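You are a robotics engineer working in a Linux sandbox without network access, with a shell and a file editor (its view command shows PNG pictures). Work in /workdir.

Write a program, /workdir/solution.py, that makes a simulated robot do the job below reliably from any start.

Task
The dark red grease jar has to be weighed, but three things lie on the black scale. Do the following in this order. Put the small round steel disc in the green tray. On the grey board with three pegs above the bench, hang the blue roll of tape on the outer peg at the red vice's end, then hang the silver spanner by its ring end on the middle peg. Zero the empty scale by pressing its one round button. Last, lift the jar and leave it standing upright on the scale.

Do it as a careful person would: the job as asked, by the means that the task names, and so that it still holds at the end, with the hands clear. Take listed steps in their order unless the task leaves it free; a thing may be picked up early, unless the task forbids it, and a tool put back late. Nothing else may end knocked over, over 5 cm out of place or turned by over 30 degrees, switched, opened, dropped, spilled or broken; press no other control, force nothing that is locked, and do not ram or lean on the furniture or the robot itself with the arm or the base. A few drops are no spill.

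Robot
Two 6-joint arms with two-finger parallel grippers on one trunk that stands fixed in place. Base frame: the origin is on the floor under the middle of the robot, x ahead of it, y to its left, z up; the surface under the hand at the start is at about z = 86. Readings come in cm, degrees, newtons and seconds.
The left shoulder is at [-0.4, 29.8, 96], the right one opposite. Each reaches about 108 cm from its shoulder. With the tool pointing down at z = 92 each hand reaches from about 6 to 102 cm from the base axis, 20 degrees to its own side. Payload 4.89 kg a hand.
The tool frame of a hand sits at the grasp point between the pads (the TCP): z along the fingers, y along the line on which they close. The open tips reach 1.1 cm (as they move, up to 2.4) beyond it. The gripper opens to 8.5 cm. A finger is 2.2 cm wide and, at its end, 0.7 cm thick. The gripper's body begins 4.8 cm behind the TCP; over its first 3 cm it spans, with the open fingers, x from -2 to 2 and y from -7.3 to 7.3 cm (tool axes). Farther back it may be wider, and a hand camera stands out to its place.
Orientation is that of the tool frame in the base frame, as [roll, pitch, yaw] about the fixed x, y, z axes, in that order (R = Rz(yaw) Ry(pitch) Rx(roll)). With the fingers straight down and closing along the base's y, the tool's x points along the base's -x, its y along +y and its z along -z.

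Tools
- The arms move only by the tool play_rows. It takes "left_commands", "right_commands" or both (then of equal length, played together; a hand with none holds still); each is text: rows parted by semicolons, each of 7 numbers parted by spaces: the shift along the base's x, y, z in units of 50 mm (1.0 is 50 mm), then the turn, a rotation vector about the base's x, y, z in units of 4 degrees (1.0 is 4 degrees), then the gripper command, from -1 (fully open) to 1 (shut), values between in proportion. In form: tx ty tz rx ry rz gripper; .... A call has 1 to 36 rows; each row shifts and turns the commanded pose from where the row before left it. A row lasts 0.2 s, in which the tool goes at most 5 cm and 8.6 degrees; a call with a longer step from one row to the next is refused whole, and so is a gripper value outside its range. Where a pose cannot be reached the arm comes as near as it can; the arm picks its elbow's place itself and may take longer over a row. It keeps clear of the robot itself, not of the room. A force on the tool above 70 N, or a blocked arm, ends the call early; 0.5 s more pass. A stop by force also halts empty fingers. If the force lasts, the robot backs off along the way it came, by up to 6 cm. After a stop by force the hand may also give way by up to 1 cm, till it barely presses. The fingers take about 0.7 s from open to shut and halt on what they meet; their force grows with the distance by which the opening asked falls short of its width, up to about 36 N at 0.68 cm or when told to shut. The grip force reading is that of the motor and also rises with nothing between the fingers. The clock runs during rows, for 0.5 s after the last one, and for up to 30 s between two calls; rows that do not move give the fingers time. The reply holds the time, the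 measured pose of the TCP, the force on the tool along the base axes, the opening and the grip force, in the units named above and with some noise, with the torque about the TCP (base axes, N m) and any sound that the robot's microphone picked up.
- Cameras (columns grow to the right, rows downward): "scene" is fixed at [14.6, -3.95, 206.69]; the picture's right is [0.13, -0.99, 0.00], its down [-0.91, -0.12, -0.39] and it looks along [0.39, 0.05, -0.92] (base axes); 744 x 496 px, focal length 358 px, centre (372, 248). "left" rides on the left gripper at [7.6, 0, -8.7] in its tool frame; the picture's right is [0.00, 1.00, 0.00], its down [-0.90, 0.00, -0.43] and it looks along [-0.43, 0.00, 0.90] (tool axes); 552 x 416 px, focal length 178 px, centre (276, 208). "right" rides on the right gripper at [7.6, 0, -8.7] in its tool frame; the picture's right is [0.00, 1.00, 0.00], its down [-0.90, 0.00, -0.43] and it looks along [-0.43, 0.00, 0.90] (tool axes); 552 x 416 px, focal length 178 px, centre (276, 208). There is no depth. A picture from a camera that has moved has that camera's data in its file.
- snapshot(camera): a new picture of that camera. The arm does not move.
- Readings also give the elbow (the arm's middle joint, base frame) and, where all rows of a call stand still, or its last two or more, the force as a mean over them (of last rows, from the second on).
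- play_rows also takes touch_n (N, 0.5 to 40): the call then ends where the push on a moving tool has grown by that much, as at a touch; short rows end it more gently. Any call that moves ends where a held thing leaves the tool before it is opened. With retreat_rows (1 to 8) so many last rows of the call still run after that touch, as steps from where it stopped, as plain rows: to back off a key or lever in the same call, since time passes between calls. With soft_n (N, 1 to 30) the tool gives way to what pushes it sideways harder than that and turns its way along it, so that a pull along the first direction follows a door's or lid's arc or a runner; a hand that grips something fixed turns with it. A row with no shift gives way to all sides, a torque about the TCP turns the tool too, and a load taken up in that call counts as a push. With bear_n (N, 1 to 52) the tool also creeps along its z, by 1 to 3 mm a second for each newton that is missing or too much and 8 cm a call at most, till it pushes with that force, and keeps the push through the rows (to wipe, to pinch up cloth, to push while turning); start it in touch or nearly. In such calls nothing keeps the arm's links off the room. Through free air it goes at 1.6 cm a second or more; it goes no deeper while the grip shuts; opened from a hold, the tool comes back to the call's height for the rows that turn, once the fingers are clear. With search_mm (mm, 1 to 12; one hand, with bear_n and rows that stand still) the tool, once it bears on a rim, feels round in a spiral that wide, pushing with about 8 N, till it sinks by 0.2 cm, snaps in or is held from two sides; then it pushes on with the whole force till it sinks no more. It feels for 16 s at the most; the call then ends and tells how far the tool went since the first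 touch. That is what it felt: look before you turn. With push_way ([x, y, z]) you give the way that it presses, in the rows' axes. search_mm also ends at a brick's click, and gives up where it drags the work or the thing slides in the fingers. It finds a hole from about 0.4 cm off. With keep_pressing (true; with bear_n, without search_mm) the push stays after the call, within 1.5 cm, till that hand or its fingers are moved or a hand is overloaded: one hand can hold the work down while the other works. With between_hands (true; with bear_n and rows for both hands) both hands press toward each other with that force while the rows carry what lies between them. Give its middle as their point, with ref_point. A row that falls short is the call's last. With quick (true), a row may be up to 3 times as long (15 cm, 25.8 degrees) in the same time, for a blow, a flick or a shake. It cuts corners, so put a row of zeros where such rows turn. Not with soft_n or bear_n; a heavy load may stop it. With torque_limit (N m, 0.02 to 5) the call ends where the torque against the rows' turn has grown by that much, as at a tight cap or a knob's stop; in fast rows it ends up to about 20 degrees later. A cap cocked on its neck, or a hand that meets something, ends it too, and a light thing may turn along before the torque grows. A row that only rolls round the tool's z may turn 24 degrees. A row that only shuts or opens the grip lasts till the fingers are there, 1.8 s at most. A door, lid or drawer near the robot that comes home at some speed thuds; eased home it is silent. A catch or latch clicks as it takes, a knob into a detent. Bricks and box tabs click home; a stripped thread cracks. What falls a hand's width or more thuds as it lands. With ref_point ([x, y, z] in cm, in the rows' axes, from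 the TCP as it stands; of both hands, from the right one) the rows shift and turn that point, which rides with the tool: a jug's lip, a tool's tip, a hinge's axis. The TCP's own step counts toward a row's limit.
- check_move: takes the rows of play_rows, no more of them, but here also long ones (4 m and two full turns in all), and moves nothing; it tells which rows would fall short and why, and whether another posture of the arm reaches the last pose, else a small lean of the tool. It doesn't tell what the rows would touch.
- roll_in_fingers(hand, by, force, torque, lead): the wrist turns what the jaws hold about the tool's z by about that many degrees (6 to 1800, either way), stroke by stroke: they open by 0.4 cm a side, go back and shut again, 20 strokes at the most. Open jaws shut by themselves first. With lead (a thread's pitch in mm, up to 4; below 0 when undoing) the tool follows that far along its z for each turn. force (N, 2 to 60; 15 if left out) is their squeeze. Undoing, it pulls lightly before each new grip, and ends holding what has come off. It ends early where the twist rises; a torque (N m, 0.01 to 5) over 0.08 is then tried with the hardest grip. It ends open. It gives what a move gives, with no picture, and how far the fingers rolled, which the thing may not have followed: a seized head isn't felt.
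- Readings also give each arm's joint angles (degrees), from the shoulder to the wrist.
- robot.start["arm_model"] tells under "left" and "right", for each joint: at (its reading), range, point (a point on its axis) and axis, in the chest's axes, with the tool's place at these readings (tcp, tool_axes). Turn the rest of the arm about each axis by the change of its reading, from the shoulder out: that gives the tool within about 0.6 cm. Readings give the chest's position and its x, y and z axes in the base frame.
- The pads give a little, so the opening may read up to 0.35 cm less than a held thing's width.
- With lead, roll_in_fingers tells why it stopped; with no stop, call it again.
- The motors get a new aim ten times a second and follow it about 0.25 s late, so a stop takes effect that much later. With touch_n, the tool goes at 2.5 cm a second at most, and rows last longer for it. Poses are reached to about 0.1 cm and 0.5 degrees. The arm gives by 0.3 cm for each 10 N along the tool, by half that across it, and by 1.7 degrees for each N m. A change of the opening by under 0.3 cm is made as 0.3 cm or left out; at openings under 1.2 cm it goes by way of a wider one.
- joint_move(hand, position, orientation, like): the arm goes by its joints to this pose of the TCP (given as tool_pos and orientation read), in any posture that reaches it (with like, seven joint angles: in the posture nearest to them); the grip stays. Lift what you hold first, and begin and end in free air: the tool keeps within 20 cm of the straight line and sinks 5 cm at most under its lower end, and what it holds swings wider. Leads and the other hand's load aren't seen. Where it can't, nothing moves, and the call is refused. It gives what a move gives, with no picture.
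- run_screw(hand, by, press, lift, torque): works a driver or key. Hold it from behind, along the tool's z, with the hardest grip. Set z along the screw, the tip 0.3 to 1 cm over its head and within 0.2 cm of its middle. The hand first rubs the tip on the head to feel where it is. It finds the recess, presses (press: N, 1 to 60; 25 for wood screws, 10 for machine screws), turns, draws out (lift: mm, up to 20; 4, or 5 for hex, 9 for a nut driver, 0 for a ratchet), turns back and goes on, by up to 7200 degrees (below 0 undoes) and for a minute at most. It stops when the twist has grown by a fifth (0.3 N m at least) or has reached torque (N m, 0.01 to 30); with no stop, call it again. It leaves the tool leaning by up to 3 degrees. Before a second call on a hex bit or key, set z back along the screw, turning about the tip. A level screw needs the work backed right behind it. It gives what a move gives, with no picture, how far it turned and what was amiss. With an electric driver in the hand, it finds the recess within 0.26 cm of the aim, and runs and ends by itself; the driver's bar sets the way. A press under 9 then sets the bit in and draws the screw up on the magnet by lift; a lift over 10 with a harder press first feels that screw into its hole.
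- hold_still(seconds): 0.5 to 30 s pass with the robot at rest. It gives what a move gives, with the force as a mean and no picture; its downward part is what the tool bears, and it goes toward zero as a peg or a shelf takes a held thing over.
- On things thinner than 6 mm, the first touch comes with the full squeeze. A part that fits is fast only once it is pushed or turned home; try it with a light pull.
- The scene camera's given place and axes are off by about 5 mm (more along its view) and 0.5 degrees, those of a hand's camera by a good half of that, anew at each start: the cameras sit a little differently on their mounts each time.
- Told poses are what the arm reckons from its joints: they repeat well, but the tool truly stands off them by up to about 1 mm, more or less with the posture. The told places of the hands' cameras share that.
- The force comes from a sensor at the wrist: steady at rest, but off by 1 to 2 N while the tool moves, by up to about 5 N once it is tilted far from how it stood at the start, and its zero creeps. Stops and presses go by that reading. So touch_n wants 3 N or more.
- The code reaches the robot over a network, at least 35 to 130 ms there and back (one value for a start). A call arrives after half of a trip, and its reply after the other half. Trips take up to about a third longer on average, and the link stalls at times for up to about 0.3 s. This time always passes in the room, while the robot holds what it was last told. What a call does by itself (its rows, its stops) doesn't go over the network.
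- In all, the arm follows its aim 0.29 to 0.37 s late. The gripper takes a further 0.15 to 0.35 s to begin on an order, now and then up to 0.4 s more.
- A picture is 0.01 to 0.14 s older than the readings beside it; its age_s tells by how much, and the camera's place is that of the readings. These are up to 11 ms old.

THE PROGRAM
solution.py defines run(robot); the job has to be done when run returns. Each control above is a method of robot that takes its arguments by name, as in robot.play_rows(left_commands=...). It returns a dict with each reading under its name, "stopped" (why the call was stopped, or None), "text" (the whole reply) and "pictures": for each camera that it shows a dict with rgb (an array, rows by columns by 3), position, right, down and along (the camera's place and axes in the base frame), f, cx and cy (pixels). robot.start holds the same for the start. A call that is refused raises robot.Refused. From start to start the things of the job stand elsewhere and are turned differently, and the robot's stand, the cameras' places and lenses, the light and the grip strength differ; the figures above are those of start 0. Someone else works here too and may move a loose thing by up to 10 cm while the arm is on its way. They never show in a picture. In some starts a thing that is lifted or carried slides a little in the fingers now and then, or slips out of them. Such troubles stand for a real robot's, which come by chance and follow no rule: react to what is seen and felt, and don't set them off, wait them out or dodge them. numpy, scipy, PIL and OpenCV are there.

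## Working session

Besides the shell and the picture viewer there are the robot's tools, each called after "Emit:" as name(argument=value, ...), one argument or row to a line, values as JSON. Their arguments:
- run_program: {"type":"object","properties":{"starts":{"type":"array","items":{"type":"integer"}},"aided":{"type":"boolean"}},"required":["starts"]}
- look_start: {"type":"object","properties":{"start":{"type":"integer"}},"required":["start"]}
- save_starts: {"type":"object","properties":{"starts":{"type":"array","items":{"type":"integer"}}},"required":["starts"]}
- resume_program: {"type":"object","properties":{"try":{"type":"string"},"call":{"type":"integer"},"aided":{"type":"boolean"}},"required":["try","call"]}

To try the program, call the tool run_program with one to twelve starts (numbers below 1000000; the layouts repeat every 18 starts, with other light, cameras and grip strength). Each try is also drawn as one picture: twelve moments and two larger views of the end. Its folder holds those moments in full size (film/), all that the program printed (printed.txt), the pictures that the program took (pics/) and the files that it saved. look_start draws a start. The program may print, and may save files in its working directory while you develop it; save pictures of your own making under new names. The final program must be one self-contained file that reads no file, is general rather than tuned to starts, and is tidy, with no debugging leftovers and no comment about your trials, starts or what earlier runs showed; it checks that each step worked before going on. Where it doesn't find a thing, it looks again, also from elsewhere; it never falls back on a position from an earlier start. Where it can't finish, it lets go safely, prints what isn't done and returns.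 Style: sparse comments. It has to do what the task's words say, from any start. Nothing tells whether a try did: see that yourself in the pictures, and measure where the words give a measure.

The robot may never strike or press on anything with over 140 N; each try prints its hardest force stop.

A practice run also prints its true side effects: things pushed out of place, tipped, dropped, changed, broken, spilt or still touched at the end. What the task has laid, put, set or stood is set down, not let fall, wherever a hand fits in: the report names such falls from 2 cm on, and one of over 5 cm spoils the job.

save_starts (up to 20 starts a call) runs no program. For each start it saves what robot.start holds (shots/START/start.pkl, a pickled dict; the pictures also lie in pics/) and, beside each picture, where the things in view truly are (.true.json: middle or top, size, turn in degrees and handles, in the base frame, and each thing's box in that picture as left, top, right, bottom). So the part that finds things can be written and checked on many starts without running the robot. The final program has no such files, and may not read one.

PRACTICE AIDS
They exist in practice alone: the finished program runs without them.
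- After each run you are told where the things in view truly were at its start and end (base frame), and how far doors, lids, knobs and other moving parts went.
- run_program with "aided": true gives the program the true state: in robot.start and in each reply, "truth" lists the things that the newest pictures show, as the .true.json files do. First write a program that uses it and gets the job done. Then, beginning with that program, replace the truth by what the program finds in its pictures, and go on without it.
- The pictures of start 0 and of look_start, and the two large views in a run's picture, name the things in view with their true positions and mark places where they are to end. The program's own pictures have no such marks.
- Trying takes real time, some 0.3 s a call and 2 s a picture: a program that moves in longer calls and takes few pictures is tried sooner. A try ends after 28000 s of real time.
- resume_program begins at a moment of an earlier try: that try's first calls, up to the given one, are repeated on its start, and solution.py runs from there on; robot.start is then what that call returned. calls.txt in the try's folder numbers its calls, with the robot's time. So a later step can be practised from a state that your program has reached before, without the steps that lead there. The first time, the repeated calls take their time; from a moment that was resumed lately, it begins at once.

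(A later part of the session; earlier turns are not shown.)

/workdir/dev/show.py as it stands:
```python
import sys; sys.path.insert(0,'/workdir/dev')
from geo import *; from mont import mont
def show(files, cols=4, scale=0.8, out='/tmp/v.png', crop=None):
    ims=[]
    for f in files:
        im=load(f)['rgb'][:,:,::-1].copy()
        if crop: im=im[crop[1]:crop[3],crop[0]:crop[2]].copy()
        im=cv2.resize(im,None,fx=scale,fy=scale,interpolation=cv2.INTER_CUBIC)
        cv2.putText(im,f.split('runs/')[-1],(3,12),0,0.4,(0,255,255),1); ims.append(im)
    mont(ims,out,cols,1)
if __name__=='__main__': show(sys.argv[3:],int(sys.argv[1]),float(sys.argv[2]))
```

Emit:
run_program(
  starts=[1,2,3,4,5,6,7,8,9],
  aided=true,
)

```text
start 1: the program ran to its end; ended at 192 s after 129 calls; force stops 0; side effects: none; picture: runs/005_start1/film.png
truly, at the start (base frame, cm): steel setting disc middle [39.5, -7.2, 88.3], turned 180.0 degrees; green pass tray middle [64.6, -18.9, 87.5], turned 165.0 degrees; insulating tape middle [41.3, -0.5, 88.7], turned -90.0 degrees; right peg top [98.0, -12.0, 132.3], turned -90.0 degrees; spanner middle [51.3, -3.0, 88.2], turned -79.0 degrees; middle peg top [98.0, 4.0, 132.3], turned -90.0 degrees; parts scale tare button middle [34.4, -10.0, 87.9], slid to -0.0 (shut 0.0, open 0.2); grease jar middle [44.5, 17.6, 93.5], turned 152.0 degrees; parts scale pan top [44.8, -4.5, 87.8], turned -90.0 degrees
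truly, at the end (base frame, cm): steel setting disc middle [64.6, -18.9, 86.9], turned 138.0 degrees; green pass tray middle [64.6, -18.9, 87.5], turned 165.0 degrees; insulating tape middle [97.8, -12.0, 130.6], turned 90.0 degrees; right peg top [98.0, -12.0, 132.3], turned -90.0 degrees; spanner middle [97.7, 3.8, 124.0], turned -130.0 degrees; middle peg top [98.0, 4.0, 132.3], turned -90.0 degrees; parts scale tare button middle [34.4, -10.0, 87.9], slid to -0.0 (shut 0.0, open 0.2); grease jar middle [44.8, -4.5, 95.3], turned 152.0 degrees; parts scale pan top [44.8, -4.5, 87.8], turned -90.0 degrees; parts scale middle [43.0, -4.5, 86.9], turned -90.0 degrees; gauge plunger middle [75.0, 1.0, 98.5], slid to -0.0 (shut 0.0, open 4.0); blue rag middle [59.9, -34.5, 86.3], its own corners [[54.0, -29.5, 86.1], [53.9, -30.1, 86.3], [54.1, -30.1, 86.5], [54.4, -29.6, 86.6]], 27% lying open
truly, parts that move: parts scale tare button slides from 0 (shut) to 2 (open) mm: -0 at the start, -0 to 2 on the way, -0 at the end; gauge plunger slides from 0 (shut) to 40 (open) mm: -0 at the start, -0 to -0 on the way, -0 at the end; vice jaw slides from 0 (shut) to 80 (open) mm: -0 at the start, -0 to -0 on the way, -0 at the end; vice screw bar turns from 0 (shut) to 200 (open) degrees: -0 at the start, -0 to -0 on the way, -0 at the end; throttle knob turns from -90 (shut) to 90 (open) degrees: 90 at the start, 90 to 90 on the way, 90 at the end; hand valve lever turns from -20 (shut) to 20 (open) degrees: -20 at the start, -20 to -20 on the way, -20 at the end; test cylinder rod slides from 0 (shut) to 60 (open) mm: 0 at the start, 0 to 0 on the way, 0 at the end
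 go [ 44.5   17.6  101.76   0.     0.  ] [44.52, 17.59, 101.77] j6 46.8 F [-0.6, 0.0, 0.1] op 6.52 0.0  
178.6 grip [44.51, 17.59, 101.78] j6 46.7 F [-0.4, -1.1, 0.3] op 3.96 31.1  
180.2 go [ 44.51  17.59 106.28   0.     0.  ] [44.53, 17.55, 106.25] j6 46.1 F [-0.4, -0.1, -8.3] op 3.96 30.8  
[-0.36, -0.17, -7.97]
184.9 go [ 44.8   -4.5  106.29   0.     0.  ] [44.74, -4.54, 106.28] j6 29.5 F [-0.3, 0.4, -7.3] op 3.96 30.5  
186.0 go [ 44.74  -4.54 104.28   0.     0.  ] [44.77, -4.55, 104.31] j6 29.4 F [-0.2, -0.7, -7.5] op 3.96 30.5  
188.8 go [ 44.77  -4.55 102.81   0.     0.  ] [44.79, -4.53, 103.6] j6 30.0 F [-1.2, 0.2, -4.7] op 3.96 30.6 stopped in row 12 (right hand): the force on the tool changed by as much as was asked; the commanded pose now lies on the row's line, as far along as the tool got 
190.3 grip [44.79, -4.53, 103.6] j6 30.0 F [0.1, -0.2, -0.1] op 7.0 0.0  
191.5 go [ 44.79  -4.53 113.6    0.     0.  ] [44.74, -4.55, 113.65] j6 29.4 F [0.0, -0.1, -0.3] op 7.0 0.0

start 2: the program ran to its end; ended at 200 s after 130 calls; force stops 0; side effects: none; picture: runs/005_start2/film.png
truly, at the start (base frame, cm): steel setting disc middle [27.1, -12.9, 88.3], turned 27.0 degrees; green pass tray middle [61.1, -10.7, 87.5], turned 78.0 degrees; insulating tape middle [27.2, -5.3, 88.7], turned -27.0 degrees; right peg top [93.0, -12.0, 132.3], turned -90.0 degrees; spanner middle [36.8, -10.0, 88.2], turned -90.0 degrees; middle peg top [93.0, 4.0, 132.3], turned -90.0 degrees; parts scale tare button middle [21.9, -15.5, 87.9], slid to -0.0 (shut 0.0, open 0.2); grease jar middle [48.6, 11.1, 93.5], turned 132.0 degrees; parts scale pan top [32.3, -10.0, 87.8], turned -90.0 degrees
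truly, at the end (base frame, cm): steel setting disc middle [32.5, -13.9, 88.3], turned 26.0 degrees; green pass tray middle [61.1, -11.5, 87.5], turned 78.0 degrees; insulating tape middle [92.8, -12.1, 130.6], turned 91.0 degrees; right peg top [93.0, -12.0, 132.3], turned -90.0 degrees; spanner middle [92.7, 3.8, 124.0], turned -124.0 degrees; middle peg top [93.0, 4.0, 132.3], turned -90.0 degrees; parts scale tare button middle [21.9, -15.5, 87.9], slid to -0.0 (shut 0.0, open 0.2); grease jar middle [32.4, -8.8, 95.9], turned 135.0 degrees; parts scale pan top [32.3, -10.0, 87.8], turned -90.0 degrees; parts scale middle [30.5, -10.0, 86.9], turned -90.0 degrees; gauge plunger middle [70.0, 1.0, 98.5], slid to -0.0 (shut 0.0, open 4.0); blue rag middle [54.9, -34.5, 86.3], its own corners [[49.0, -29.5, 86.1], [48.9, -30.1, 86.3], [49.1, -30.1, 86.5], [49.4, -29.6, 86.6]], 27% lying open
truly, parts that move: parts scale tare button slides from 0 (shut) to 2 (open) mm: -0 at the start, -0 to 2 on the way, -0 at the end; gauge plunger slides from 0 (shut) to 40 (open) mm: -0 at the start, -0 to -0 on the way, -0 at the end; vice jaw slides from 0 (shut) to 80 (open) mm: -0 at the start, -0 to -0 on the way, -0 at the end; vice screw bar turns from 0 (shut) to 200 (open) degrees: -0 at the start, -0 to -0 on the way, -0 at the end; throttle knob turns from -90 (shut) to 90 (open) degrees: 90 at the start, 90 to 90 on the way, 90 at the end; hand valve lever turns from -20 (shut) to 20 (open) degrees: -20 at the start, -20 to -20 on the way, -20 at the end; test cylinder rod slides from 0 (shut) to 60 (open) mm: 0 at the start, 0 to 0 on the way, 0 at the end
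1  
185.0 go [ 48.6   11.1  101.76   0.     0.  ] [48.6, 11.12, 101.79] j6 40.1 F [-0.3, 0.3, 1.0] op 6.53 0.0  
187.2 grip [48.61, 11.11, 101.79] j6 40.2 F [-0.9, -1.1, 1.0] op 3.97 40.8  
188.9 go [ 48.61  11.11 106.29   0.     0.  ] [48.59, 11.07, 106.27] j6 39.8 F [-0.6, 0.3, -8.2] op 3.97 40.8  
[-0.38, 0.22, -8.31]
194.0 go [ 32.3  -10.   106.26   0.     0.  ] [32.34, -9.93, 106.2] j6 32.0 F [0.5, 0.5, -7.8] op 3.97 40.5  
195.1 go [ 32.34  -9.93 104.2    0.     0.  ] [32.39, -9.87, 104.72] j6 31.9 F [-1.0, 1.1, 4.1] op 3.97 40.9  
196.8 go [ 32.39  -9.87 103.22   0.     0.  ] [32.4, -9.9, 104.73] j6 31.8 F [-0.2, 0.7, -4.6] op 3.97 40.9 stopped in row 6 (right hand): the force on the tool changed by as much as was asked; the commanded pose now lies on the row's line, as far along as the tool got 
198.3 grip [32.4, -9.91, 104.73] j6 31.3 F [-0.3, -0.1, 0.1] op 7.01 0.1  
199.6 go [ 32.4   -9.91 114.73   0.     0.  ] [32.36, -9.88, 114.76] j6 32.0 F [0.1, 0.1, 0.1] op 7.01 0.1

start 3: the program ran to its end; ended at 201 s after 130 calls; force stops 0; side effects: none; picture: runs/005_start3/film.png
truly, at the start (base frame, cm): steel setting disc middle [38.0, -9.7, 88.3], turned 10.0 degrees; green pass tray middle [73.1, -18.9, 87.5], turned 77.0 degrees; insulating tape middle [32.4, -0.9, 88.7], turned 85.0 degrees; right peg top [93.0, -12.0, 132.3], turned -90.0 degrees; spanner middle [44.3, -4.5, 88.2], turned -90.0 degrees; middle peg top [93.0, 4.0, 132.3], turned -90.0 degrees; parts scale tare button middle [29.4, -10.0, 87.9], slid to -0.0 (shut 0.0, open 0.2); grease jar middle [35.6, 17.8, 93.5], turned 76.0 degrees; parts scale pan top [39.8, -4.5, 87.8], turned -90.0 degrees
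truly, at the end (base frame, cm): steel setting disc middle [73.1, -18.9, 86.9], turned 11.0 degrees; green pass tray middle [73.1, -18.9, 87.5], turned 77.0 degrees; insulating tape middle [92.8, -12.0, 130.6], turned -90.0 degrees; right peg top [93.0, -12.0, 132.3], turned -90.0 degrees; spanner middle [92.7, 4.0, 124.0], turned 180.0 degrees; middle peg top [93.0, 4.0, 132.3], turned -90.0 degrees; parts scale tare button middle [29.4, -10.0, 87.9], slid to -0.0 (shut 0.0, open 0.2); grease jar middle [36.1, 17.5, 93.5], turned 77.0 degrees; parts scale pan top [39.8, -4.5, 87.8], turned -90.0 degrees; parts scale middle [38.0, -4.5, 86.9], turned -90.0 degrees; hex key middle [51.0, 35.0, 86.2], turned -82.0 degrees; gauge plunger middle [70.0, 1.0, 98.5], slid to -0.0 (shut 0.0, open 4.0); flat screwdriver middle [64.0, 30.0, 87.5], turned -87.0 degrees; throttle knob middle [73.5, 24.0, 90.1], turned to 90.0 degrees (shut -90.0, open 90.0)
truly, parts that move: parts scale tare button slides from 0 (shut) to 2 (open) mm: -0 at the start, -0 to 2 on the way, -0 at the end; gauge plunger slides from 0 (shut) to 40 (open) mm: -0 at the start, -0 to -0 on the way, -0 at the end; vice jaw slides from 0 (shut) to 80 (open) mm: -0 at the start, -0 to -0 on the way, -0 at the end; vice screw bar turns from 0 (shut) to 200 (open) degrees: -0 at the start, -0 to -0 on the way, -0 at the end; throttle knob turns from -90 (shut) to 90 (open) degrees: 90 at the start, 90 to 90 on the way, 90 at the end; hand valve lever turns from -20 (shut) to 20 (open) degrees: -20 at the start, -20 to -20 on the way, -20 at the end; test cylinder rod slides from 0 (shut) to 60 (open) mm: 0 at the start, 0 to 0 on the way, 0 at the end
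  0. ] [35.63, 17.85, 108.05] j6 52.3 F [0.3, 0.1, 0.0] op 6.51 0.0  
186.3 go [ 35.6   17.8  101.76   0.     0.  ] [35.63, 17.81, 101.82] j6 52.0 F [0.1, 0.1, 0.3] op 6.51 0.1  
188.5 grip [35.63, 17.81, 101.81] j6 52.0 F [-0.2, -1.1, 0.3] op 3.99 33.9  
190.3 go [ 35.63  17.81 106.31   0.     0.  ] [35.61, 17.78, 106.24] j6 51.8 F [0.4, 0.3, -7.6] op 3.99 33.7  
[0.12, 0.14, -7.72]
193.1 go [ 39.8   -4.5  106.29   0.     0.  ] [36.79, 11.72, 106.22] j6 47.9 F [-0.2, 0.1, 0.2] op 0.0 11.7 stopped in row 4 (right hand): the held thing left the tool; the commanded pose is now the measured one 
194.3 go [ 36.79  11.72 104.22   0.     0.  ] [36.77, 11.7, 104.25] j6 47.5 F [0.0, 0.1, 0.3] op 0.0 25.9  
198.0 go [ 36.77  11.7  102.75   0.     0.  ] [36.79, 11.72, 102.7] j6 47.8 F [0.0, -0.1, 0.3] op 0.0 25.4  
199.7 grip [36.76, 11.76, 102.76] j6 47.8 F [0.0, 0.1, 0.5] op 7.05 0.1  
201.1 go [ 36.76  11.76 112.76   0.     0.  ] [36.76, 11.74, 112.7] j6 47.8 F [0.2, 0.0, 0.0] op 7.05 0.2

start 4: the program ran to its end; ended at 193 s after 130 calls; force stops 0; side effects: steel setting disc was let fall 4 cm into its place; picture: runs/005_start4/film.png
truly, at the start (base frame, cm): steel setting disc middle [38.5, -13.5, 88.3], turned -2.0 degrees; green pass tray middle [83.3, -20.1, 87.5], turned -103.0 degrees; insulating tape middle [38.2, -4.3, 88.7], turned -8.0 degrees; right peg top [93.0, -12.0, 132.3], turned -90.0 degrees; spanner middle [48.0, -10.0, 88.2], turned -90.0 degrees; middle peg top [93.0, 4.0, 132.3], turned -90.0 degrees; parts scale tare button middle [33.1, -15.5, 87.9], slid to -0.0 (shut 0.0, open 0.2); grease jar middle [37.9, 7.5, 93.5], turned 0.0 degrees; parts scale pan top [43.5, -10.0, 87.8], turned -90.0 degrees
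truly, at the end (base frame, cm): steel setting disc middle [38.4, -13.3, 88.3], turned -4.0 degrees; green pass tray middle [83.3, -18.8, 87.5], turned -103.0 degrees; insulating tape middle [92.6, -12.1, 130.6], turned 90.0 degrees; right peg top [93.0, -12.0, 132.3], turned -90.0 degrees; spanner middle [84.0, -3.4, 87.2], turned 17.0 degrees; middle peg top [93.0, 4.0, 132.3], turned -90.0 degrees; parts scale tare button middle [33.1, -15.5, 87.9], slid to -0.0 (shut 0.0, open 0.2); grease jar middle [43.7, -9.7, 95.8], turned 4.0 degrees; parts scale pan top [43.5, -10.0, 87.8], turned -90.0 degrees; parts scale middle [41.7, -10.0, 86.9], turned -90.0 degrees; gauge plunger middle [70.0, 1.0, 98.5], slid to -0.0 (shut 0.0, open 4.0); blue rag middle [54.9, -34.5, 86.3], its own corners [[49.0, -29.5, 86.1], [48.9, -30.1, 86.3], [49.1, -30.1, 86.5], [49.4, -29.6, 86.6]], 27% lying open
truly, parts that move: parts scale tare button slides from 0 (shut) to 2 (open) mm: -0 at the start, -0 to 2 on the way, -0 at the end; gauge plunger slides from 0 (shut) to 40 (open) mm: -0 at the start, -0 to -0 on the way, -0 at the end; vice jaw slides from 0 (shut) to 80 (open) mm: -0 at the start, -0 to -0 on the way, -0 at the end; vice screw bar turns from 0 (shut) to 200 (open) degrees: -0 at the start, -0 to -0 on the way, -0 at the end; throttle knob turns from -90 (shut) to 90 (open) degrees: 90 at the start, 90 to 90 on the way, 90 at the end; hand valve lever turns from -20 (shut) to 20 (open) degrees: -20 at the start, -20 to -20 on the way, -20 at the end; test cylinder rod slides from 0 (shut) to 60 (open) mm: 0 at the start, 0 to 0 on the way, 0 at the end
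.2] op 6.51 0.2  
179.4 go [ 37.9    7.5  101.76   0.     0.  ] [37.9, 7.51, 101.77] j6 44.0 F [0.2, 0.2, 0.5] op 6.51 0.0  
180.9 grip [37.89, 7.5, 101.77] j6 44.1 F [0.0, -1.0, 0.5] op 4.0 22.6  
182.5 go [ 37.89   7.5  106.27   0.     0.  ] [37.87, 7.45, 106.29] j6 44.2 F [0.5, 0.2, -8.4] op 4.0 22.7  
[0.53, 0.03, -8.21]
186.8 go [ 43.5  -10.   106.27   0.     0.  ] [43.45, -9.96, 106.31] j6 24.8 F [0.6, 0.4, -8.0] op 4.0 22.8  
188.0 go [ 43.45  -9.96 104.31   0.     0.  ] [43.63, -9.88, 104.72] j6 24.9 F [2.0, 0.7, 2.9] op 4.0 22.8  
189.8 go [ 43.63  -9.88 103.22   0.     0.  ] [43.57, -9.94, 104.7] j6 24.9 F [0.5, 0.6, -7.8] op 4.0 22.8 stopped in row 6 (right hand): the force on the tool changed by as much as was asked; the commanded pose now lies on the row's line, as far along as the tool got 
191.2 grip [43.51, -9.9, 104.73] j6 24.7 F [0.2, 0.2, -0.3] op 7.04 0.1  
192.5 go [ 43.51  -9.9  114.73   0.     0.  ] [43.5, -9.93, 114.73] j6 24.7 F [0.6, 0.0, -0.4] op 7.04 0.1

start 5: the program ran to its end; ended at 197 s after 129 calls; force stops 0; side effects: none; picture: runs/005_start5/film.png
truly, at the start (base frame, cm): steel setting disc middle [30.7, -19.4, 88.3], turned -22.0 degrees; green pass tray middle [62.8, -17.0, 87.5], turned -108.0 degrees; insulating tape middle [29.3, -10.7, 88.7], turned 95.0 degrees; right peg top [98.0, -17.0, 132.3], turned -90.0 degrees; spanner middle [42.6, -13.5, 88.2], turned 75.0 degrees; middle peg top [98.0, -1.0, 132.3], turned -90.0 degrees; parts scale tare button middle [26.7, -20.5, 87.9], slid to -0.0 (shut 0.0, open 0.2); grease jar middle [52.5, 5.5, 93.5], turned -28.0 degrees; parts scale pan top [37.1, -15.0, 87.8], turned -90.0 degrees
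truly, at the end (base frame, cm): steel setting disc middle [62.7, -16.9, 86.9], turned -21.0 degrees; green pass tray middle [62.8, -17.0, 87.5], turned -108.0 degrees; insulating tape middle [97.7, -17.1, 130.6], turned -91.0 degrees; right peg top [98.0, -17.0, 132.3], turned -90.0 degrees; spanner middle [97.6, -1.0, 124.0], turned 162.0 degrees; middle peg top [98.0, -1.0, 132.3], turned -90.0 degrees; parts scale tare button middle [26.7, -20.5, 87.9], slid to -0.0 (shut 0.0, open 0.2); grease jar middle [37.1, -15.0, 95.3], turned -28.0 degrees; parts scale pan top [37.1, -15.0, 87.8], turned -90.0 degrees; parts scale middle [35.3, -15.0, 86.9], turned -90.0 degrees; gauge plunger middle [75.0, -4.0, 98.5], slid to -0.0 (shut 0.0, open 4.0); blue rag middle [59.9, -39.5, 86.3], its own corners [[54.0, -34.5, 86.1], [53.9, -35.1, 86.3], [54.1, -35.1, 86.5], [54.4, -34.6, 86.6]], 27% lying open
truly, parts that move: parts scale tare button slides from 0 (shut) to 2 (open) mm: -0 at the start, -0 to 2 on the way, -0 at the end; gauge plunger slides from 0 (shut) to 40 (open) mm: -0 at the start, -0 to -0 on the way, -0 at the end; vice jaw slides from 0 (shut) to 80 (open) mm: -0 at the start, -0 to -0 on the way, -0 at the end; throttle knob turns from -90 (shut) to 90 (open) degrees: 90 at the start, 90 to 90 on the way, 90 at the end; hand valve lever turns from -20 (shut) to 20 (open) degrees: -20 at the start, -20 to -20 on the way, -20 at the end; test cylinder rod slides from 0 (shut) to 60 (open) mm: 0 at the start, 0 to 0 on the way, 0 at the end; vice screw bar turns from 0 (shut) to 200 (open) degrees: -0 at the start, -0 to -0 on the way, -0 at the end

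180.9 go [ 52.5    5.5  101.76   0.     0.  ] [52.54, 5.38, 101.8] j6 33.9 F [-0.4, -0.8, 0.8] op 6.52 0.1  
183.0 grip [52.52, 5.39, 101.81] j6 33.9 F [-0.4, -0.1, 0.7] op 3.95 24.0  
184.8 go [ 52.52   5.39 106.31   0.     0.  ] [52.52, 5.4, 106.3] j6 33.9 F [-1.0, 0.2, -8.1] op 3.95 24.0  
[-1.08, 0.21, -8.05]
189.7 go [ 37.1 -15.  106.3   0.    0. ] [37.06, -14.98, 106.31] j6 22.1 F [-0.2, 0.4, -7.5] op 3.95 23.5  
190.9 go [ 37.06 -14.98 104.31   0.     0.  ] [37.07, -14.96, 104.28] j6 22.0 F [-0.7, 0.6, -7.2] op 3.95 24.3  
193.9 go [ 37.07 -14.96 102.78   0.     0.  ] [37.07, -15.0, 103.59] j6 22.0 F [-0.3, -0.5, -4.9] op 3.95 24.3 stopped in row 12 (right hand): the force on the tool changed by as much as was asked; the commanded pose now lies on the row's line, as far along as the tool got 
195.5 grip [37.07, -15.0, 103.6] j6 22.0 F [-0.6, -0.3, 0.6] op 7.03 0.0  
196.8 go [ 37.07 -15.   113.6    0.     0.  ] [37.06, -15.0, 113.58] j6 22.4 F [-0.4, -0.5, -0.2] op 7.03 0.1

start 6: the program ran to its end; ended at 209 s after 130 calls; force stops 0; side effects: none; picture: runs/005_start6/film.png
truly, at the start (base frame, cm): steel setting disc middle [32.6, -16.1, 88.3], turned 34.0 degrees; green pass tray middle [63.6, -13.5, 87.5], turned -8.0 degrees; insulating tape middle [30.9, -8.6, 88.7], turned -19.0 degrees; right peg top [93.0, -12.0, 132.3], turned -90.0 degrees; spanner middle [38.9, -10.0, 88.2], turned -90.0 degrees; middle peg top [93.0, 4.0, 132.3], turned -90.0 degrees; parts scale tare button middle [24.0, -15.5, 87.9], slid to -0.0 (shut 0.0, open 0.2); grease jar middle [53.6, 7.7, 93.5], turned 0.0 degrees; parts scale pan top [34.4, -10.0, 87.8], turned -90.0 degrees
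truly, at the end (base frame, cm): steel setting disc middle [63.6, -13.5, 86.9], turned 35.0 degrees; green pass tray middle [63.6, -13.5, 87.5], turned -8.0 degrees; insulating tape middle [92.7, -12.1, 130.6], turned 93.0 degrees; right peg top [93.0, -12.0, 132.3], turned -90.0 degrees; spanner middle [92.7, 4.0, 124.0], turned 170.0 degrees; middle peg top [93.0, 4.0, 132.3], turned -90.0 degrees; parts scale tare button middle [24.0, -15.5, 87.9], slid to -0.0 (shut 0.0, open 0.2); grease jar middle [34.5, -10.1, 95.3], turned 0.0 degrees; parts scale pan top [34.4, -10.0, 87.8], turned -90.0 degrees; parts scale middle [32.6, -10.0, 86.9], turned -90.0 degrees; gauge plunger middle [70.0, 1.0, 98.5], slid to -0.0 (shut 0.0, open 4.0); blue rag middle [54.9, -34.5, 86.3], its own corners [[49.0, -29.5, 86.1], [48.9, -30.1, 86.3], [49.1, -30.1, 86.5], [49.4, -29.6, 86.6]], 27% lying open
truly, parts that move: parts scale tare button slides from 0 (shut) to 2 (open) mm: -0 at the start, -0 to 2 on the way, -0 at the end; gauge plunger slides from 0 (shut) to 40 (open) mm: -0 at the start, -0 to -0 on the way, -0 at the end; vice jaw slides from 0 (shut) to 80 (open) mm: -0 at the start, -0 to -0 on the way, -0 at the end; vice screw bar turns from 0 (shut) to 200 (open) degrees: -0 at the start, -0 to -0 on the way, -0 at the end; throttle knob turns from -90 (shut) to 90 (open) degrees: 90 at the start, 90 to 90 on the way, 90 at the end; hand valve lever turns from -20 (shut) to 20 (open) degrees: -20 at the start, -20 to -20 on the way, -20 at the end; test cylinder rod slides from 0 (shut) to 60 (open) mm: 0 at the start, 0 to 0 on the way, 0 at the end
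2 0.1  
191.6 go [ 53.6    7.7  101.76   0.     0.  ] [53.56, 7.75, 101.75] j6 34.8 F [0.1, 0.1, 0.8] op 6.52 0.0  
193.8 grip [53.56, 7.73, 101.76] j6 34.8 F [-0.3, 0.8, 0.5] op 4.0 20.7  
195.6 go [ 53.56   7.73 106.26   0.     0.  ] [53.55, 7.72, 106.21] j6 34.8 F [0.6, 0.1, -8.3] op 4.0 21.1  
[0.7, 0.26, -8.16]
200.9 go [ 34.4  -10.   106.22   0.     0.  ] [34.39, -10.1, 106.27] j6 30.7 F [0.2, 0.2, -7.3] op 4.0 20.8  
202.2 go [ 34.39 -10.1  104.27   0.     0.  ] [34.43, -10.07, 104.28] j6 29.8 F [0.3, 0.1, -7.4] op 4.0 20.7  
205.1 go [ 34.43 -10.07 102.78   0.     0.  ] [34.43, -10.12, 103.57] j6 29.9 F [-0.1, -0.1, -5.0] op 4.0 20.1 stopped in row 12 (right hand): the force on the tool changed by as much as was asked; the commanded pose now lies on the row's line, as far along as the tool got 
206.9 grip [34.44, -10.12, 103.58] j6 29.9 F [0.1, 0.0, 0.3] op 7.08 0.2  
208.3 go [ 34.44 -10.12 113.58   0.     0.  ] [34.42, -10.09, 113.52] j6 30.3 F [0.2, 0.1, 0.4] op 7.08 0.0

start 7: the program ran to its end; ended at 200 s after 129 calls; force stops 0; side effects: none; picture: runs/005_start7/film.png
truly, at the start (base frame, cm): steel setting disc middle [31.4, -17.8, 88.3], turned -159.0 degrees; green pass tray middle [57.4, -17.4, 87.5], turned 133.0 degrees; insulating tape middle [30.6, -11.0, 88.7], turned -90.0 degrees; right peg top [93.0, -17.0, 132.3], turned -90.0 degrees; spanner middle [39.1, -16.5, 88.2], turned 103.0 degrees; middle peg top [93.0, -1.0, 132.3], turned -90.0 degrees; parts scale tare button middle [23.7, -20.5, 87.9], slid to -0.0 (shut 0.0, open 0.2); grease jar middle [37.0, 1.0, 93.5], turned 82.0 degrees; parts scale pan top [34.1, -15.0, 87.8], turned -90.0 degrees
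truly, at the end (base frame, cm): steel setting disc middle [57.5, -17.4, 86.9], turned -107.0 degrees; green pass tray middle [57.4, -17.4, 87.5], turned 133.0 degrees; insulating tape middle [93.1, -17.1, 130.6], turned 89.0 degrees; right peg top [93.0, -17.0, 132.3], turned -90.0 degrees; spanner middle [39.1, -17.7, 88.1], turned 107.0 degrees; middle peg top [93.0, -1.0, 132.3], turned -90.0 degrees; parts scale tare button middle [23.7, -20.5, 87.9], slid to -0.0 (shut 0.0, open 0.2); grease jar middle [33.9, -15.1, 95.6], turned 85.0 degrees; parts scale pan top [34.1, -15.0, 87.8], turned -90.0 degrees; parts scale middle [32.3, -15.0, 86.9], turned -90.0 degrees; gauge plunger middle [70.0, -4.0, 98.5], slid to -0.0 (shut 0.0, open 4.0); blue rag middle [54.9, -39.5, 86.3], its own corners [[49.0, -34.5, 86.1], [48.9, -35.1, 86.3], [49.1, -35.1, 86.5], [49.4, -34.6, 86.6]], 27% lying open
truly, parts that move: parts scale tare button slides from 0 (shut) to 2 (open) mm: -0 at the start, -0 to 2 on the way, -0 at the end; gauge plunger slides from 0 (shut) to 40 (open) mm: -0 at the start, -0 to -0 on the way, -0 at the end; vice jaw slides from 0 (shut) to 80 (open) mm: -0 at the start, -0 to -0 on the way, -0 at the end; throttle knob turns from -90 (shut) to 90 (open) degrees: 90 at the start, 90 to 90 on the way, 90 at the end; hand valve lever turns from -20 (shut) to 20 (open) degrees: -20 at the start, -20 to -20 on the way, -20 at the end; test cylinder rod slides from 0 (shut) to 60 (open) mm: 0 at the start, 0 to 0 on the way, 0 at the end; vice screw bar turns from 0 (shut) to 200 (open) degrees: -0 at the start, -0 to -0 on the way, -0 at the end

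185.4 go [ 37.     1.   101.76   0.     0.  ] [37.03, 1.06, 101.8] j6 39.8 F [0.4, -0.2, 0.5] op 6.52 0.1  
187.6 grip [37.01, 1.04, 101.79] j6 39.8 F [-0.4, -0.2, 2.6] op 3.96 44.7  
189.3 go [ 37.01   1.04 106.29   0.     0.  ] [36.98, 1.01, 106.26] j6 39.3 F [1.1, -0.5, -8.0] op 3.96 44.5  
[1.34, -0.6, -7.82]
193.7 go [ 34.1  -15.   106.24   0.     0.  ] [34.1, -14.97, 106.26] j6 24.0 F [0.9, -0.5, -6.6] op 3.96 44.0  
195.0 go [ 34.1  -14.97 104.26   0.     0.  ] [34.13, -14.98, 104.31] j6 24.0 F [2.0, -0.2, -7.5] op 3.96 44.7  
196.9 go [ 34.13 -14.98 102.81   0.     0.  ] [34.15, -14.97, 104.1] j6 23.3 F [0.9, -0.6, -6.0] op 3.96 44.7 stopped in row 6 (right hand): the force on the tool changed by as much as was asked; the commanded pose now lies on the row's line, as far along as the tool got 
198.2 grip [34.14, -14.96, 104.11] j6 23.3 F [0.7, 0.0, -0.3] op 7.0 0.0  
199.6 go [ 34.14 -14.96 114.11   0.     0.  ] [34.14, -14.98, 114.15] j6 23.9 F [0.4, -0.7, 0.6] op 7.0 0.0

start 8: the program ran to its end; ended at 208 s after 130 calls; force stops 0; side effects: none; picture: runs/005_start8/film.png
truly, at the start (base frame, cm): steel setting disc middle [54.9, -14.1, 88.3], turned -12.0 degrees; green pass tray middle [92.5, -11.8, 87.5], turned -110.0 degrees; insulating tape middle [52.5, -4.3, 88.7], turned -16.0 degrees; right peg top [98.0, -12.0, 132.3], turned -90.0 degrees; spanner middle [64.1, -10.0, 88.2], turned -90.0 degrees; middle peg top [98.0, 4.0, 132.3], turned -90.0 degrees; parts scale tare button middle [49.2, -15.5, 87.9], slid to -0.0 (shut 0.0, open 0.2); grease jar middle [51.1, 15.2, 93.5], turned -14.0 degrees; parts scale pan top [59.6, -10.0, 87.8], turned -90.0 degrees
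truly, at the end (base frame, cm): steel setting disc middle [93.2, -11.7, 86.9], turned -14.0 degrees; green pass tray middle [92.5, -11.8, 87.5], turned -110.0 degrees; insulating tape middle [97.7, -12.1, 130.6], turned 92.0 degrees; right peg top [98.0, -12.0, 132.3], turned -90.0 degrees; spanner middle [97.8, 4.0, 124.0], turned 157.0 degrees; middle peg top [98.0, 4.0, 132.3], turned -90.0 degrees; parts scale tare button middle [49.2, -15.5, 87.9], slid to -0.0 (shut 0.0, open 0.2); grease jar middle [59.5, -9.9, 95.3], turned -14.0 degrees; parts scale pan top [59.6, -10.0, 87.8], turned -90.0 degrees; gauge plunger middle [75.0, 1.0, 98.5], slid to -0.0 (shut 0.0, open 4.0); parts scale middle [57.8, -10.0, 86.9], turned -90.0 degrees; blue rag middle [59.9, -34.5, 86.3], its own corners [[54.0, -29.5, 86.1], [53.9, -30.1, 86.3], [54.1, -30.1, 86.5], [54.4, -29.6, 86.6]], 27% lying open
truly, parts that move: parts scale tare button slides from 0 (shut) to 2 (open) mm: -0 at the start, -0 to 2 on the way, -0 at the end; gauge plunger slides from 0 (shut) to 40 (open) mm: -0 at the start, -0 to -0 on the way, -0 at the end; vice jaw slides from 0 (shut) to 80 (open) mm: -0 at the start, -0 to -0 on the way, -0 at the end; vice screw bar turns from 0 (shut) to 200 (open) degrees: -0 at the start, -0 to -0 on the way, -0 at the end; throttle knob turns from -90 (shut) to 90 (open) degrees: 90 at the start, 90 to 90 on the way, 90 at the end; hand valve lever turns from -20 (shut) to 20 (open) degrees: -20 at the start, -20 to -20 on the way, -20 at the end; test cylinder rod slides from 0 (shut) to 60 (open) mm: 0 at the start, 0 to 0 on the way, 0 at the end
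go [ 51.1   15.2  101.76   0.     0.  ] [51.17, 15.18, 101.81] j6 41.0 F [-0.9, 0.1, 0.1] op 6.51 0.1  
193.3 grip [51.18, 15.17, 101.82] j6 41.0 F [-1.9, 0.4, 0.2] op 4.02 42.0  
195.0 go [ 51.18  15.17 106.32   0.     0.  ] [51.16, 15.13, 106.34] j6 41.3 F [-0.8, 0.0, -8.5] op 4.02 42.0  
[-0.81, -0.26, -8.15]
200.4 go [ 59.6  -10.   106.33   0.     0.  ] [59.54, -10.03, 106.29] j6 18.3 F [-1.0, 0.0, -8.0] op 4.02 41.7  
201.7 go [ 59.54 -10.03 104.29   0.     0.  ] [59.5, -10.0, 104.31] j6 18.4 F [-1.3, 0.0, -7.4] op 4.02 41.3  
204.6 go [ 59.5  -10.   102.81   0.     0.  ] [59.54, -10.0, 103.64] j6 18.8 F [-0.4, -0.1, -5.0] op 4.02 41.9 stopped in row 11 (right hand): the force on the tool changed by as much as was asked; the commanded pose now lies on the row's line, as far along as the tool got 
206.1 grip [59.54, -9.99, 103.64] j6 18.8 F [-1.6, -0.7, 0.9] op 7.06 0.1  
207.5 go [ 59.54  -9.99 113.64   0.     0.  ] [59.52, -9.98, 113.6] j6 18.2 F [-0.9, -0.4, 0.5] op 7.06 0.1

start 9: the program crashed; ended at 139 s after 92 calls; force stops 0; side effects: spanner is still touched; picture: runs/005_start9/film.png
truly, at the start (base frame, cm): steel setting disc middle [42.1, -19.3, 88.3], turned 91.0 degrees; green pass tray middle [73.9, -20.2, 87.5], turned -125.0 degrees; insulating tape middle [37.6, -10.1, 88.7], turned -23.0 degrees; right peg top [98.0, -12.0, 132.3], turned -90.0 degrees; spanner middle [49.3, -13.7, 88.2], turned -90.0 degrees; middle peg top [98.0, 4.0, 132.3], turned -90.0 degrees; parts scale tare button middle [34.4, -19.2, 87.9], slid to -0.0 (shut 0.0, open 0.2); grease jar middle [34.5, 3.4, 93.5], turned -153.0 degrees; parts scale pan top [44.8, -13.7, 87.8], turned -90.0 degrees
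truly, at the end (base frame, cm): steel setting disc middle [42.2, -19.4, 88.3], turned 91.0 degrees; green pass tray middle [73.9, -19.3, 87.5], turned -125.0 degrees; insulating tape middle [97.5, -12.0, 130.6], turned 92.0 degrees; right peg top [98.0, -12.0, 132.3], turned -90.0 degrees; spanner middle [93.8, 4.7, 124.4], turned 158.0 degrees; middle peg top [98.0, 4.0, 132.3], turned -90.0 degrees; parts scale tare button middle [34.4, -19.2, 87.9], slid to -0.0 (shut 0.0, open 0.2); grease jar middle [34.5, 3.4, 93.5], turned -153.0 degrees; parts scale pan top [44.8, -13.7, 87.8], turned -90.0 degrees; tied hose coil middle [98.3, 20.0, 126.5], turned -90.0 degrees; gauge plunger middle [75.0, 1.0, 98.5], slid to -0.0 (shut 0.0, open 4.0); test cylinder rod middle [86.0, 25.6, 90.0], slid to 0.0 (shut 0.0, open 6.0); throttle knob middle [78.5, 24.0, 90.1], turned to 90.0 degrees (shut -90.0, open 90.0)
truly, parts that move: parts scale tare button slides from 0 (shut) to 2 (open) mm: -0 at the start, -0 to -0 on the way, -0 at the end; gauge plunger slides from 0 (shut) to 40 (open) mm: -0 at the start, -0 to -0 on the way, -0 at the end; vice jaw slides from 0 (shut) to 80 (open) mm: -0 at the start, -0 to -0 on the way, -0 at the end; vice screw bar turns from 0 (shut) to 200 (open) degrees: -0 at the start, -0 to -0 on the way, -0 at the end; throttle knob turns from -90 (shut) to 90 (open) degrees: 90 at the start, 90 to 90 on the way, 90 at the end; hand valve lever turns from -20 (shut) to 20 (open) degrees: -20 at the start, -20 to -20 on the way, -20 at the end; test cylinder rod slides from 0 (shut) to 60 (open) mm: 0 at the start, 0 to 0 on the way, 0 at the end
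ol got 
110.8 go [ 49.34 -11.89  90.33 -90.     0.  ] [49.33, -11.91, 90.35] j6 110.1 F [-0.1, -0.3, 0.3] op 3.19 0.1  
112.3 grip [49.33, -11.9, 90.35] j6 110.2 F [-0.2, -0.4, -0.1] op 1.31 33.2  
113.8 go [ 49.33 -11.9   95.35 -90.     0.  ] [49.29, -11.9, 95.33] j6 109.9 F [0.1, -0.3, -1.5] op 1.31 33.9  
115.5 go [ 49.3 -11.9 110.  -90.    0. ] [49.26, -11.89, 109.99] j6 110.1 F [0.6, 0.2, -0.9] op 1.31 33.8  
124.3 go [ 76.2   0.  135.9 175.   52. ] [70.98, 0.46, 132.62] j6 -155.0 F [-1.0, 2.8, -1.4] op 1.31 33.9  
125.9 go [ 90.2  -2.  132.9 175.   52. ] [84.99, -1.44, 129.59] j6 -159.9 F [-0.8, 2.1, -0.6] op 1.31 33.9  
127.4 go [ 90.2  10.  132.9 175.   52. ] [84.89, 8.96, 129.47] j6 -155.2 F [-0.1, 2.2, -0.9] op 1.31 33.9  
128.7 go [ 90.2   4.  131.9 175.   52. ] [85.03, 4.52, 128.58] j6 -157.0 F [-0.9, 2.6, -1.2] op 1.31 33.7  
130.3 go [ 92.66   4.   134.18 175.    52.  ] [87.42, 4.43, 130.85] j6 -157.9 F [-1.2, 2.7, -1.0] op 1.31 34.0  
132.7 go [ 94.74   4.   132.45 175.    52.  ] [88.02, 4.4, 130.14] j6 -158.1 F [-0.7, 3.0, -0.8] op 1.31 34.1  
137.1 go [ 95.4   4.  132.1 175.   70. ] [91.46, 4.5, 127.38] j6 -165.2 F [-1.1, 3.1, 1.0] op 1.31 33.6  
138.5 go [ 97.7   4.  132.  174.   85. ] [92.08, 4.56, 127.13] j6 -166.3 F [0.0, 3.0, 0.6] op 1.31 33.6 stopped in row 4 (right hand): the force on the tool changed by as much as was asked; the commanded pose now lies on the row's line, as far along as the tool got 
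Traceback (most recent call last):
  File "solution.py", line 115, in run
    R.go(t + [3.5, 0, -1.8], at=C, step=0.08, touch_n=3)
    ~~~~^^^^^^^^^^^^^^^^^^^^^^^^^^^^^^^^^^^^^^^^^^^^^^^^
  File "solution.py", line 35, in go
    s.play([(q[:3] - axes(*q[3:]) @ at, axes(*q[3:])) for q in qs], **kw)
    ~~~~~~^^^^^^^^^^^^^^^^^^^^^^^^^^^^^^^^^^^^^^^^^^^^^^^^^^^^^^^^^^^^^^^
  File "solution.py", line 27, in play
    s.last = s.r.play_rows(**{s.side + '_commands': ';'.join(rows[k:k + 36])}, **kw)
             ~~~~~~~~~~~~~^^^^^^^^^^^^^^^^^^^^^^^^^^^^^^^^^^^^^^^^^^^^^^^^^^^^^^^^^^
Refused: row 1 steps farther than a row can; nothing moved
```

```bash
cd /workdir; for i in 1 2 3 4 5 6 7 8 9; do echo "== $i"; grep -B1 -E "left the tool|\['" runs/005_start$i/printed.txt | sed 's/the commanded.*//; s/  */ /g; s/j6 [-0-9.]* //' | cut -c1-200; grep BUTTON runs/005_start$i/printed.txt | tr '\n' ' '; echo; done; sed 's/the force on the tool changed.*//; s/  */ /g' runs/005_start4/printed.txt | sed -n '8,24p;55,68p' | cut -c1-150
```

```text
== 1
BUTTON 5 90.34 90.23 [0.2] BUTTON 10 90.34 90.22 [0.2] BUTTON 20 90.34 90.2 [0.2] 
== 2
133.6 go [ 89.74 4. 132.45 175. 52. ] [84.63, 4.48, 129.15] F [-0.4, -0.5, -2.8] op 1.31 40.8 
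136.1 go [ 90.4 4. 132.1 175. 70. ] [85.69, 4.54, 127.98] F [0.3, -0.6, -2.5] op 0.0 32.5 stopped in row 10 (right hand): the held thing left the tool; 
BUTTON 5 90.28 90.22 [0.2] BUTTON 10 90.28 90.21 [0.2] BUTTON 20 90.28 90.19 [0.2] 
== 3
[0.12, 0.14, -7.72]
193.1 go [ 39.8 -4.5 106.29 0. 0. ] [36.79, 11.72, 106.22] F [-0.2, 0.1, 0.2] op 0.0 11.7 stopped in row 4 (right hand): the held thing left the tool; 
BUTTON 5 90.3 90.23 [0.2] BUTTON 10 90.3 90.22 [0.2] BUTTON 20 90.3 90.21 [0.2] 
== 4
 32.8 go [ 38.5 -13.52 95.28 0. 0. ] [38.45, -13.53, 95.3] F [0.4, 0.0, -0.6] op 2.48 1.0 
 33.4 go [ 38.5 -13.5 110. 0. 0. ] [38.44, -13.53, 95.52] F [-0.1, 0.3, 0.0] op 0.0 14.3 stopped in row 1 (right hand): the held thing left the tool; 
--
138.7 go [ 92.7 4. 131.1 174. 85. ] [88.94, 4.58, 126.64] F [-2.8, 0.5, -6.7] op 1.27 22.9 stopped in row 2 (right hand): the force on the tool changed by as much as was asked; 
140.2 grip [88.93, 4.6, 126.6] F [-3.0, 0.7, -5.9] op 3.53 0.0 ['heard: thud']
BUTTON 5 90.32 90.22 [0.2] BUTTON 10 90.32 90.21 [0.2] BUTTON 20 90.32 90.19 [0.2] 
== 5
BUTTON 5 90.31 90.22 [0.2] BUTTON 10 90.31 90.21 [0.2] BUTTON 20 90.31 90.19 [0.2] 
== 6
BUTTON 5 90.22 90.17 [0.2] BUTTON 10 90.22 90.16 [0.2] BUTTON 20 90.22 90.14 [0.2] 
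== 7
115.3 grip [39.53, -18.27, 90.25] F [0.8, 0.3, 0.3] op 1.32 44.5 
116.9 go [ 39.53 -18.27 95.25 103. 0. ] [39.51, -18.26, 95.27] F [1.2, -0.3, 0.5] op 0.0 34.5 stopped in row 4 (right hand): the held thing left the tool; 
BUTTON 5 90.24 90.17 [0.17] BUTTON 10 90.24 90.13 [0.2] BUTTON 20 90.24 90.11 [0.2] 
== 8
BUTTON 5 90.38 90.27 [0.13] BUTTON 10 90.38 90.19 [0.2] BUTTON 20 90.38 90.16 [0.2] 
== 9
 33.0 grip [42.13, -19.29, 90.27] F [-0.8, 0.1, 0.4] op 3.15 34.0 
 34.4 go [ 42.13 -19.29 95.27 0. 0. ] [42.13, -19.32, 95.26] F [-0.6, 0.2, -0.3] op 0.0 26.9 stopped in row 4 (right hand): the held thing left the tool; 

 22.5 go [ 38.5 -13.5 104. 0. 0. ] [38.54, -13.52, 104.0] j6 23.1 F [0.5, -0.5, -0.3] op 8.53 0.0 
 23.9 grip [38.54, -13.53, 104.01] j6 23.1 F [0.4, -0.2, 0.0] op 4.59 0.1 
 25.2 go [ 38.5 -13.5 95.5 0. 0. ] [38.47, -13.51, 95.45] j6 23.3 F [-0.3, 0.3, -0.2] op 4.59 0.0 
 26.6 go [ 38.5 -13.5 90.52 0. 0. ] [38.55, -13.51, 90.57] j6 23.2 F [0.0, -0.5, 0.4] op 4.59 0.1 
 28.9 go [ 38.5 -13.5 89.62 0. 0. ] [38.5, -13.49, 89.96] j6 23.3 F [-0.5, 0.4, 0.7] op 4.65 0.1 stopped in row 9 (right hand): 
 29.8 go [ 38.5 -13.49 90.29 0. 0. ] [38.49, -13.52, 90.27] j6 22.8 F [-0.2, 0.0, 0.2] op 4.65 0.0 
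 31.3 grip [38.5, -13.52, 90.28] j6 22.8 F [0.0, 0.3, 0.2] op 3.16 22.9 
 32.8 go [ 38.5 -13.52 95.28 0. 0. ] [38.45, -13.53, 95.3] j6 23.3 F [0.4, 0.0, -0.6] op 2.48 1.0 
 33.4 go [ 38.5 -13.5 110. 0. 0. ] [38.44, -13.53, 95.52] j6 23.3 F [-0.1, 0.3, 0.0] op 0.0 14.3 stopped in row 1 (right hand): the held thing left th
 36.5 go [ 83. -20.1 110. 0. 25. ] [82.95, -20.11, 110.06] j6 6.5 F [-1.1, 1.4, -1.4] op 0.0 13.8 
 38.0 go [ 83.3 -20.1 97. 0. 25. ] [83.38, -20.11, 97.01] j6 6.5 F [-0.7, 0.9, -1.4] op 0.0 13.7 
 39.6 go [ 83.3 -20.1 90. 0. 25. ] [83.29, -20.11, 90.0] j6 6.5 F [-0.6, 1.1, -0.8] op 0.0 14.5 
 42.9 go [ 83.3 -20.1 88. 0. 25. ] [83.32, -20.05, 89.0] j6 6.5 F [-0.3, 0.9, -0.8] op 0.0 14.9 stopped in row 14 (right hand): 
 44.4 grip [83.3, -20.06, 89.0] j6 6.5 F [-0.3, 0.8, -1.3] op 4.84 0.0 
 45.6 go [ 83.3 -20.1 97. 0. 25. ] [83.26, -20.12, 97.07] j6 6.5 F [-0.7, 1.0, -1.6] op 4.84 0.0 
 47.2 go [ 83. -20.1 110. 0. 25. ] [82.95, -20.11, 109.92] j6 6.5 F [-0.5, 1.1, -1.9] op 4.84 0.0 
 48.6 grip [82.95, -20.11, 109.94] j6 6.5 F [-0.7, 1.0, -1.4] op 8.53 0.0 
110.6 go [ 47.99 -8.17 95.34 -90. 0. ] [47.95, -8.18, 95.32] j6 114.4 F [0.3, 0.5, -1.2] op 1.33 23.1 
112.2 go [ 48. -8.2 110. -90. 0. ] [48.03, -8.2, 110.0] j6 114.6 F [0.4, 0.1, -1.5] op 1.33 23.1 
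121.0 go [ 71.2 0. 135.9 175. 52. ] [65.95, 0.48, 132.59] j6 -153.2 F [-1.2, 1.9, -4.4] op 1.33 22.7 
122.4 go [ 85.2 -2. 132.9 175. 52. ] [80.03, -1.55, 129.59] j6 -159.2 F [-2.0, 1.2, -3.9] op 1.33 22.5 
124.0 go [ 85.2 10. 132.9 175. 52. ] [79.95, 10.54, 129.52] j6 -152.5 F [-1.1, 1.1, -4.2] op 1.27 23.1 
125.1 go [ 85.2 4. 131.9 175. 52. ] [80.04, 4.54, 128.64] j6 -156.0 F [-1.6, 1.5, -4.0] op 1.27 23.0 
126.7 go [ 87.66 4. 134.18 175. 52. ] [82.39, 4.46, 130.81] j6 -156.7 F [-1.4, 1.0, -3.8] op 1.27 22.5 
131.2 go [ 89.74 4. 132.45 175. 52. ] [84.5, 4.53, 129.09] j6 -156.9 F [-1.7, 1.6, -4.2] op 1.27 23.3 
134.9 go [ 90.4 4. 132.1 175. 70. ] [86.51, 4.52, 127.38] j6 -164.2 F [-2.4, 1.1, -5.4] op 1.27 22.3 
137.6 go [ 92.7 4. 132. 174. 85. ] [88.95, 4.6, 126.59] j6 -169.7 F [-3.9, 1.0, -8.9] op 1.27 23.1 stopped in row 10 (right hand): 
138.7 go [ 92.7 4. 131.1 174. 85. ] [88.94, 4.58, 126.64] j6 -169.8 F [-2.8, 0.5, -6.7] op 1.27 22.9 stopped in row 2 (right hand): 
140.2 grip [88.93, 4.6, 126.6] j6 -169.8 F [-3.0, 0.7, -5.9] op 3.53 0.0 ['heard: thud']
141.8 go [ 79.93 4.6 126.6 174. 85. ] [80.03, 4.61, 126.57] j6 -171.0 F [-2.3, 1.1, -5.9] op 3.53 0.0 
143.3 grip [79.99, 4.61, 126.6] j6 -171.0 F [-2.2, 0.7, -6.1] op 8.53 0.0 
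```

```bash
cd /workdir; python3 -c "
import sys; sys.path.insert(0,'dev')
from show import *
fs=[]
for i in [2,4,9,6,8]:
    fs+=[glob.glob(f'runs/005_start{i}/{k}_*.pkl')[0] for k in (20,21,22,23,24,25,26)]
show(fs,7,1.5,'/tmp/v.png',crop=(196,50,356,290))"
```

```text
(no output)
```

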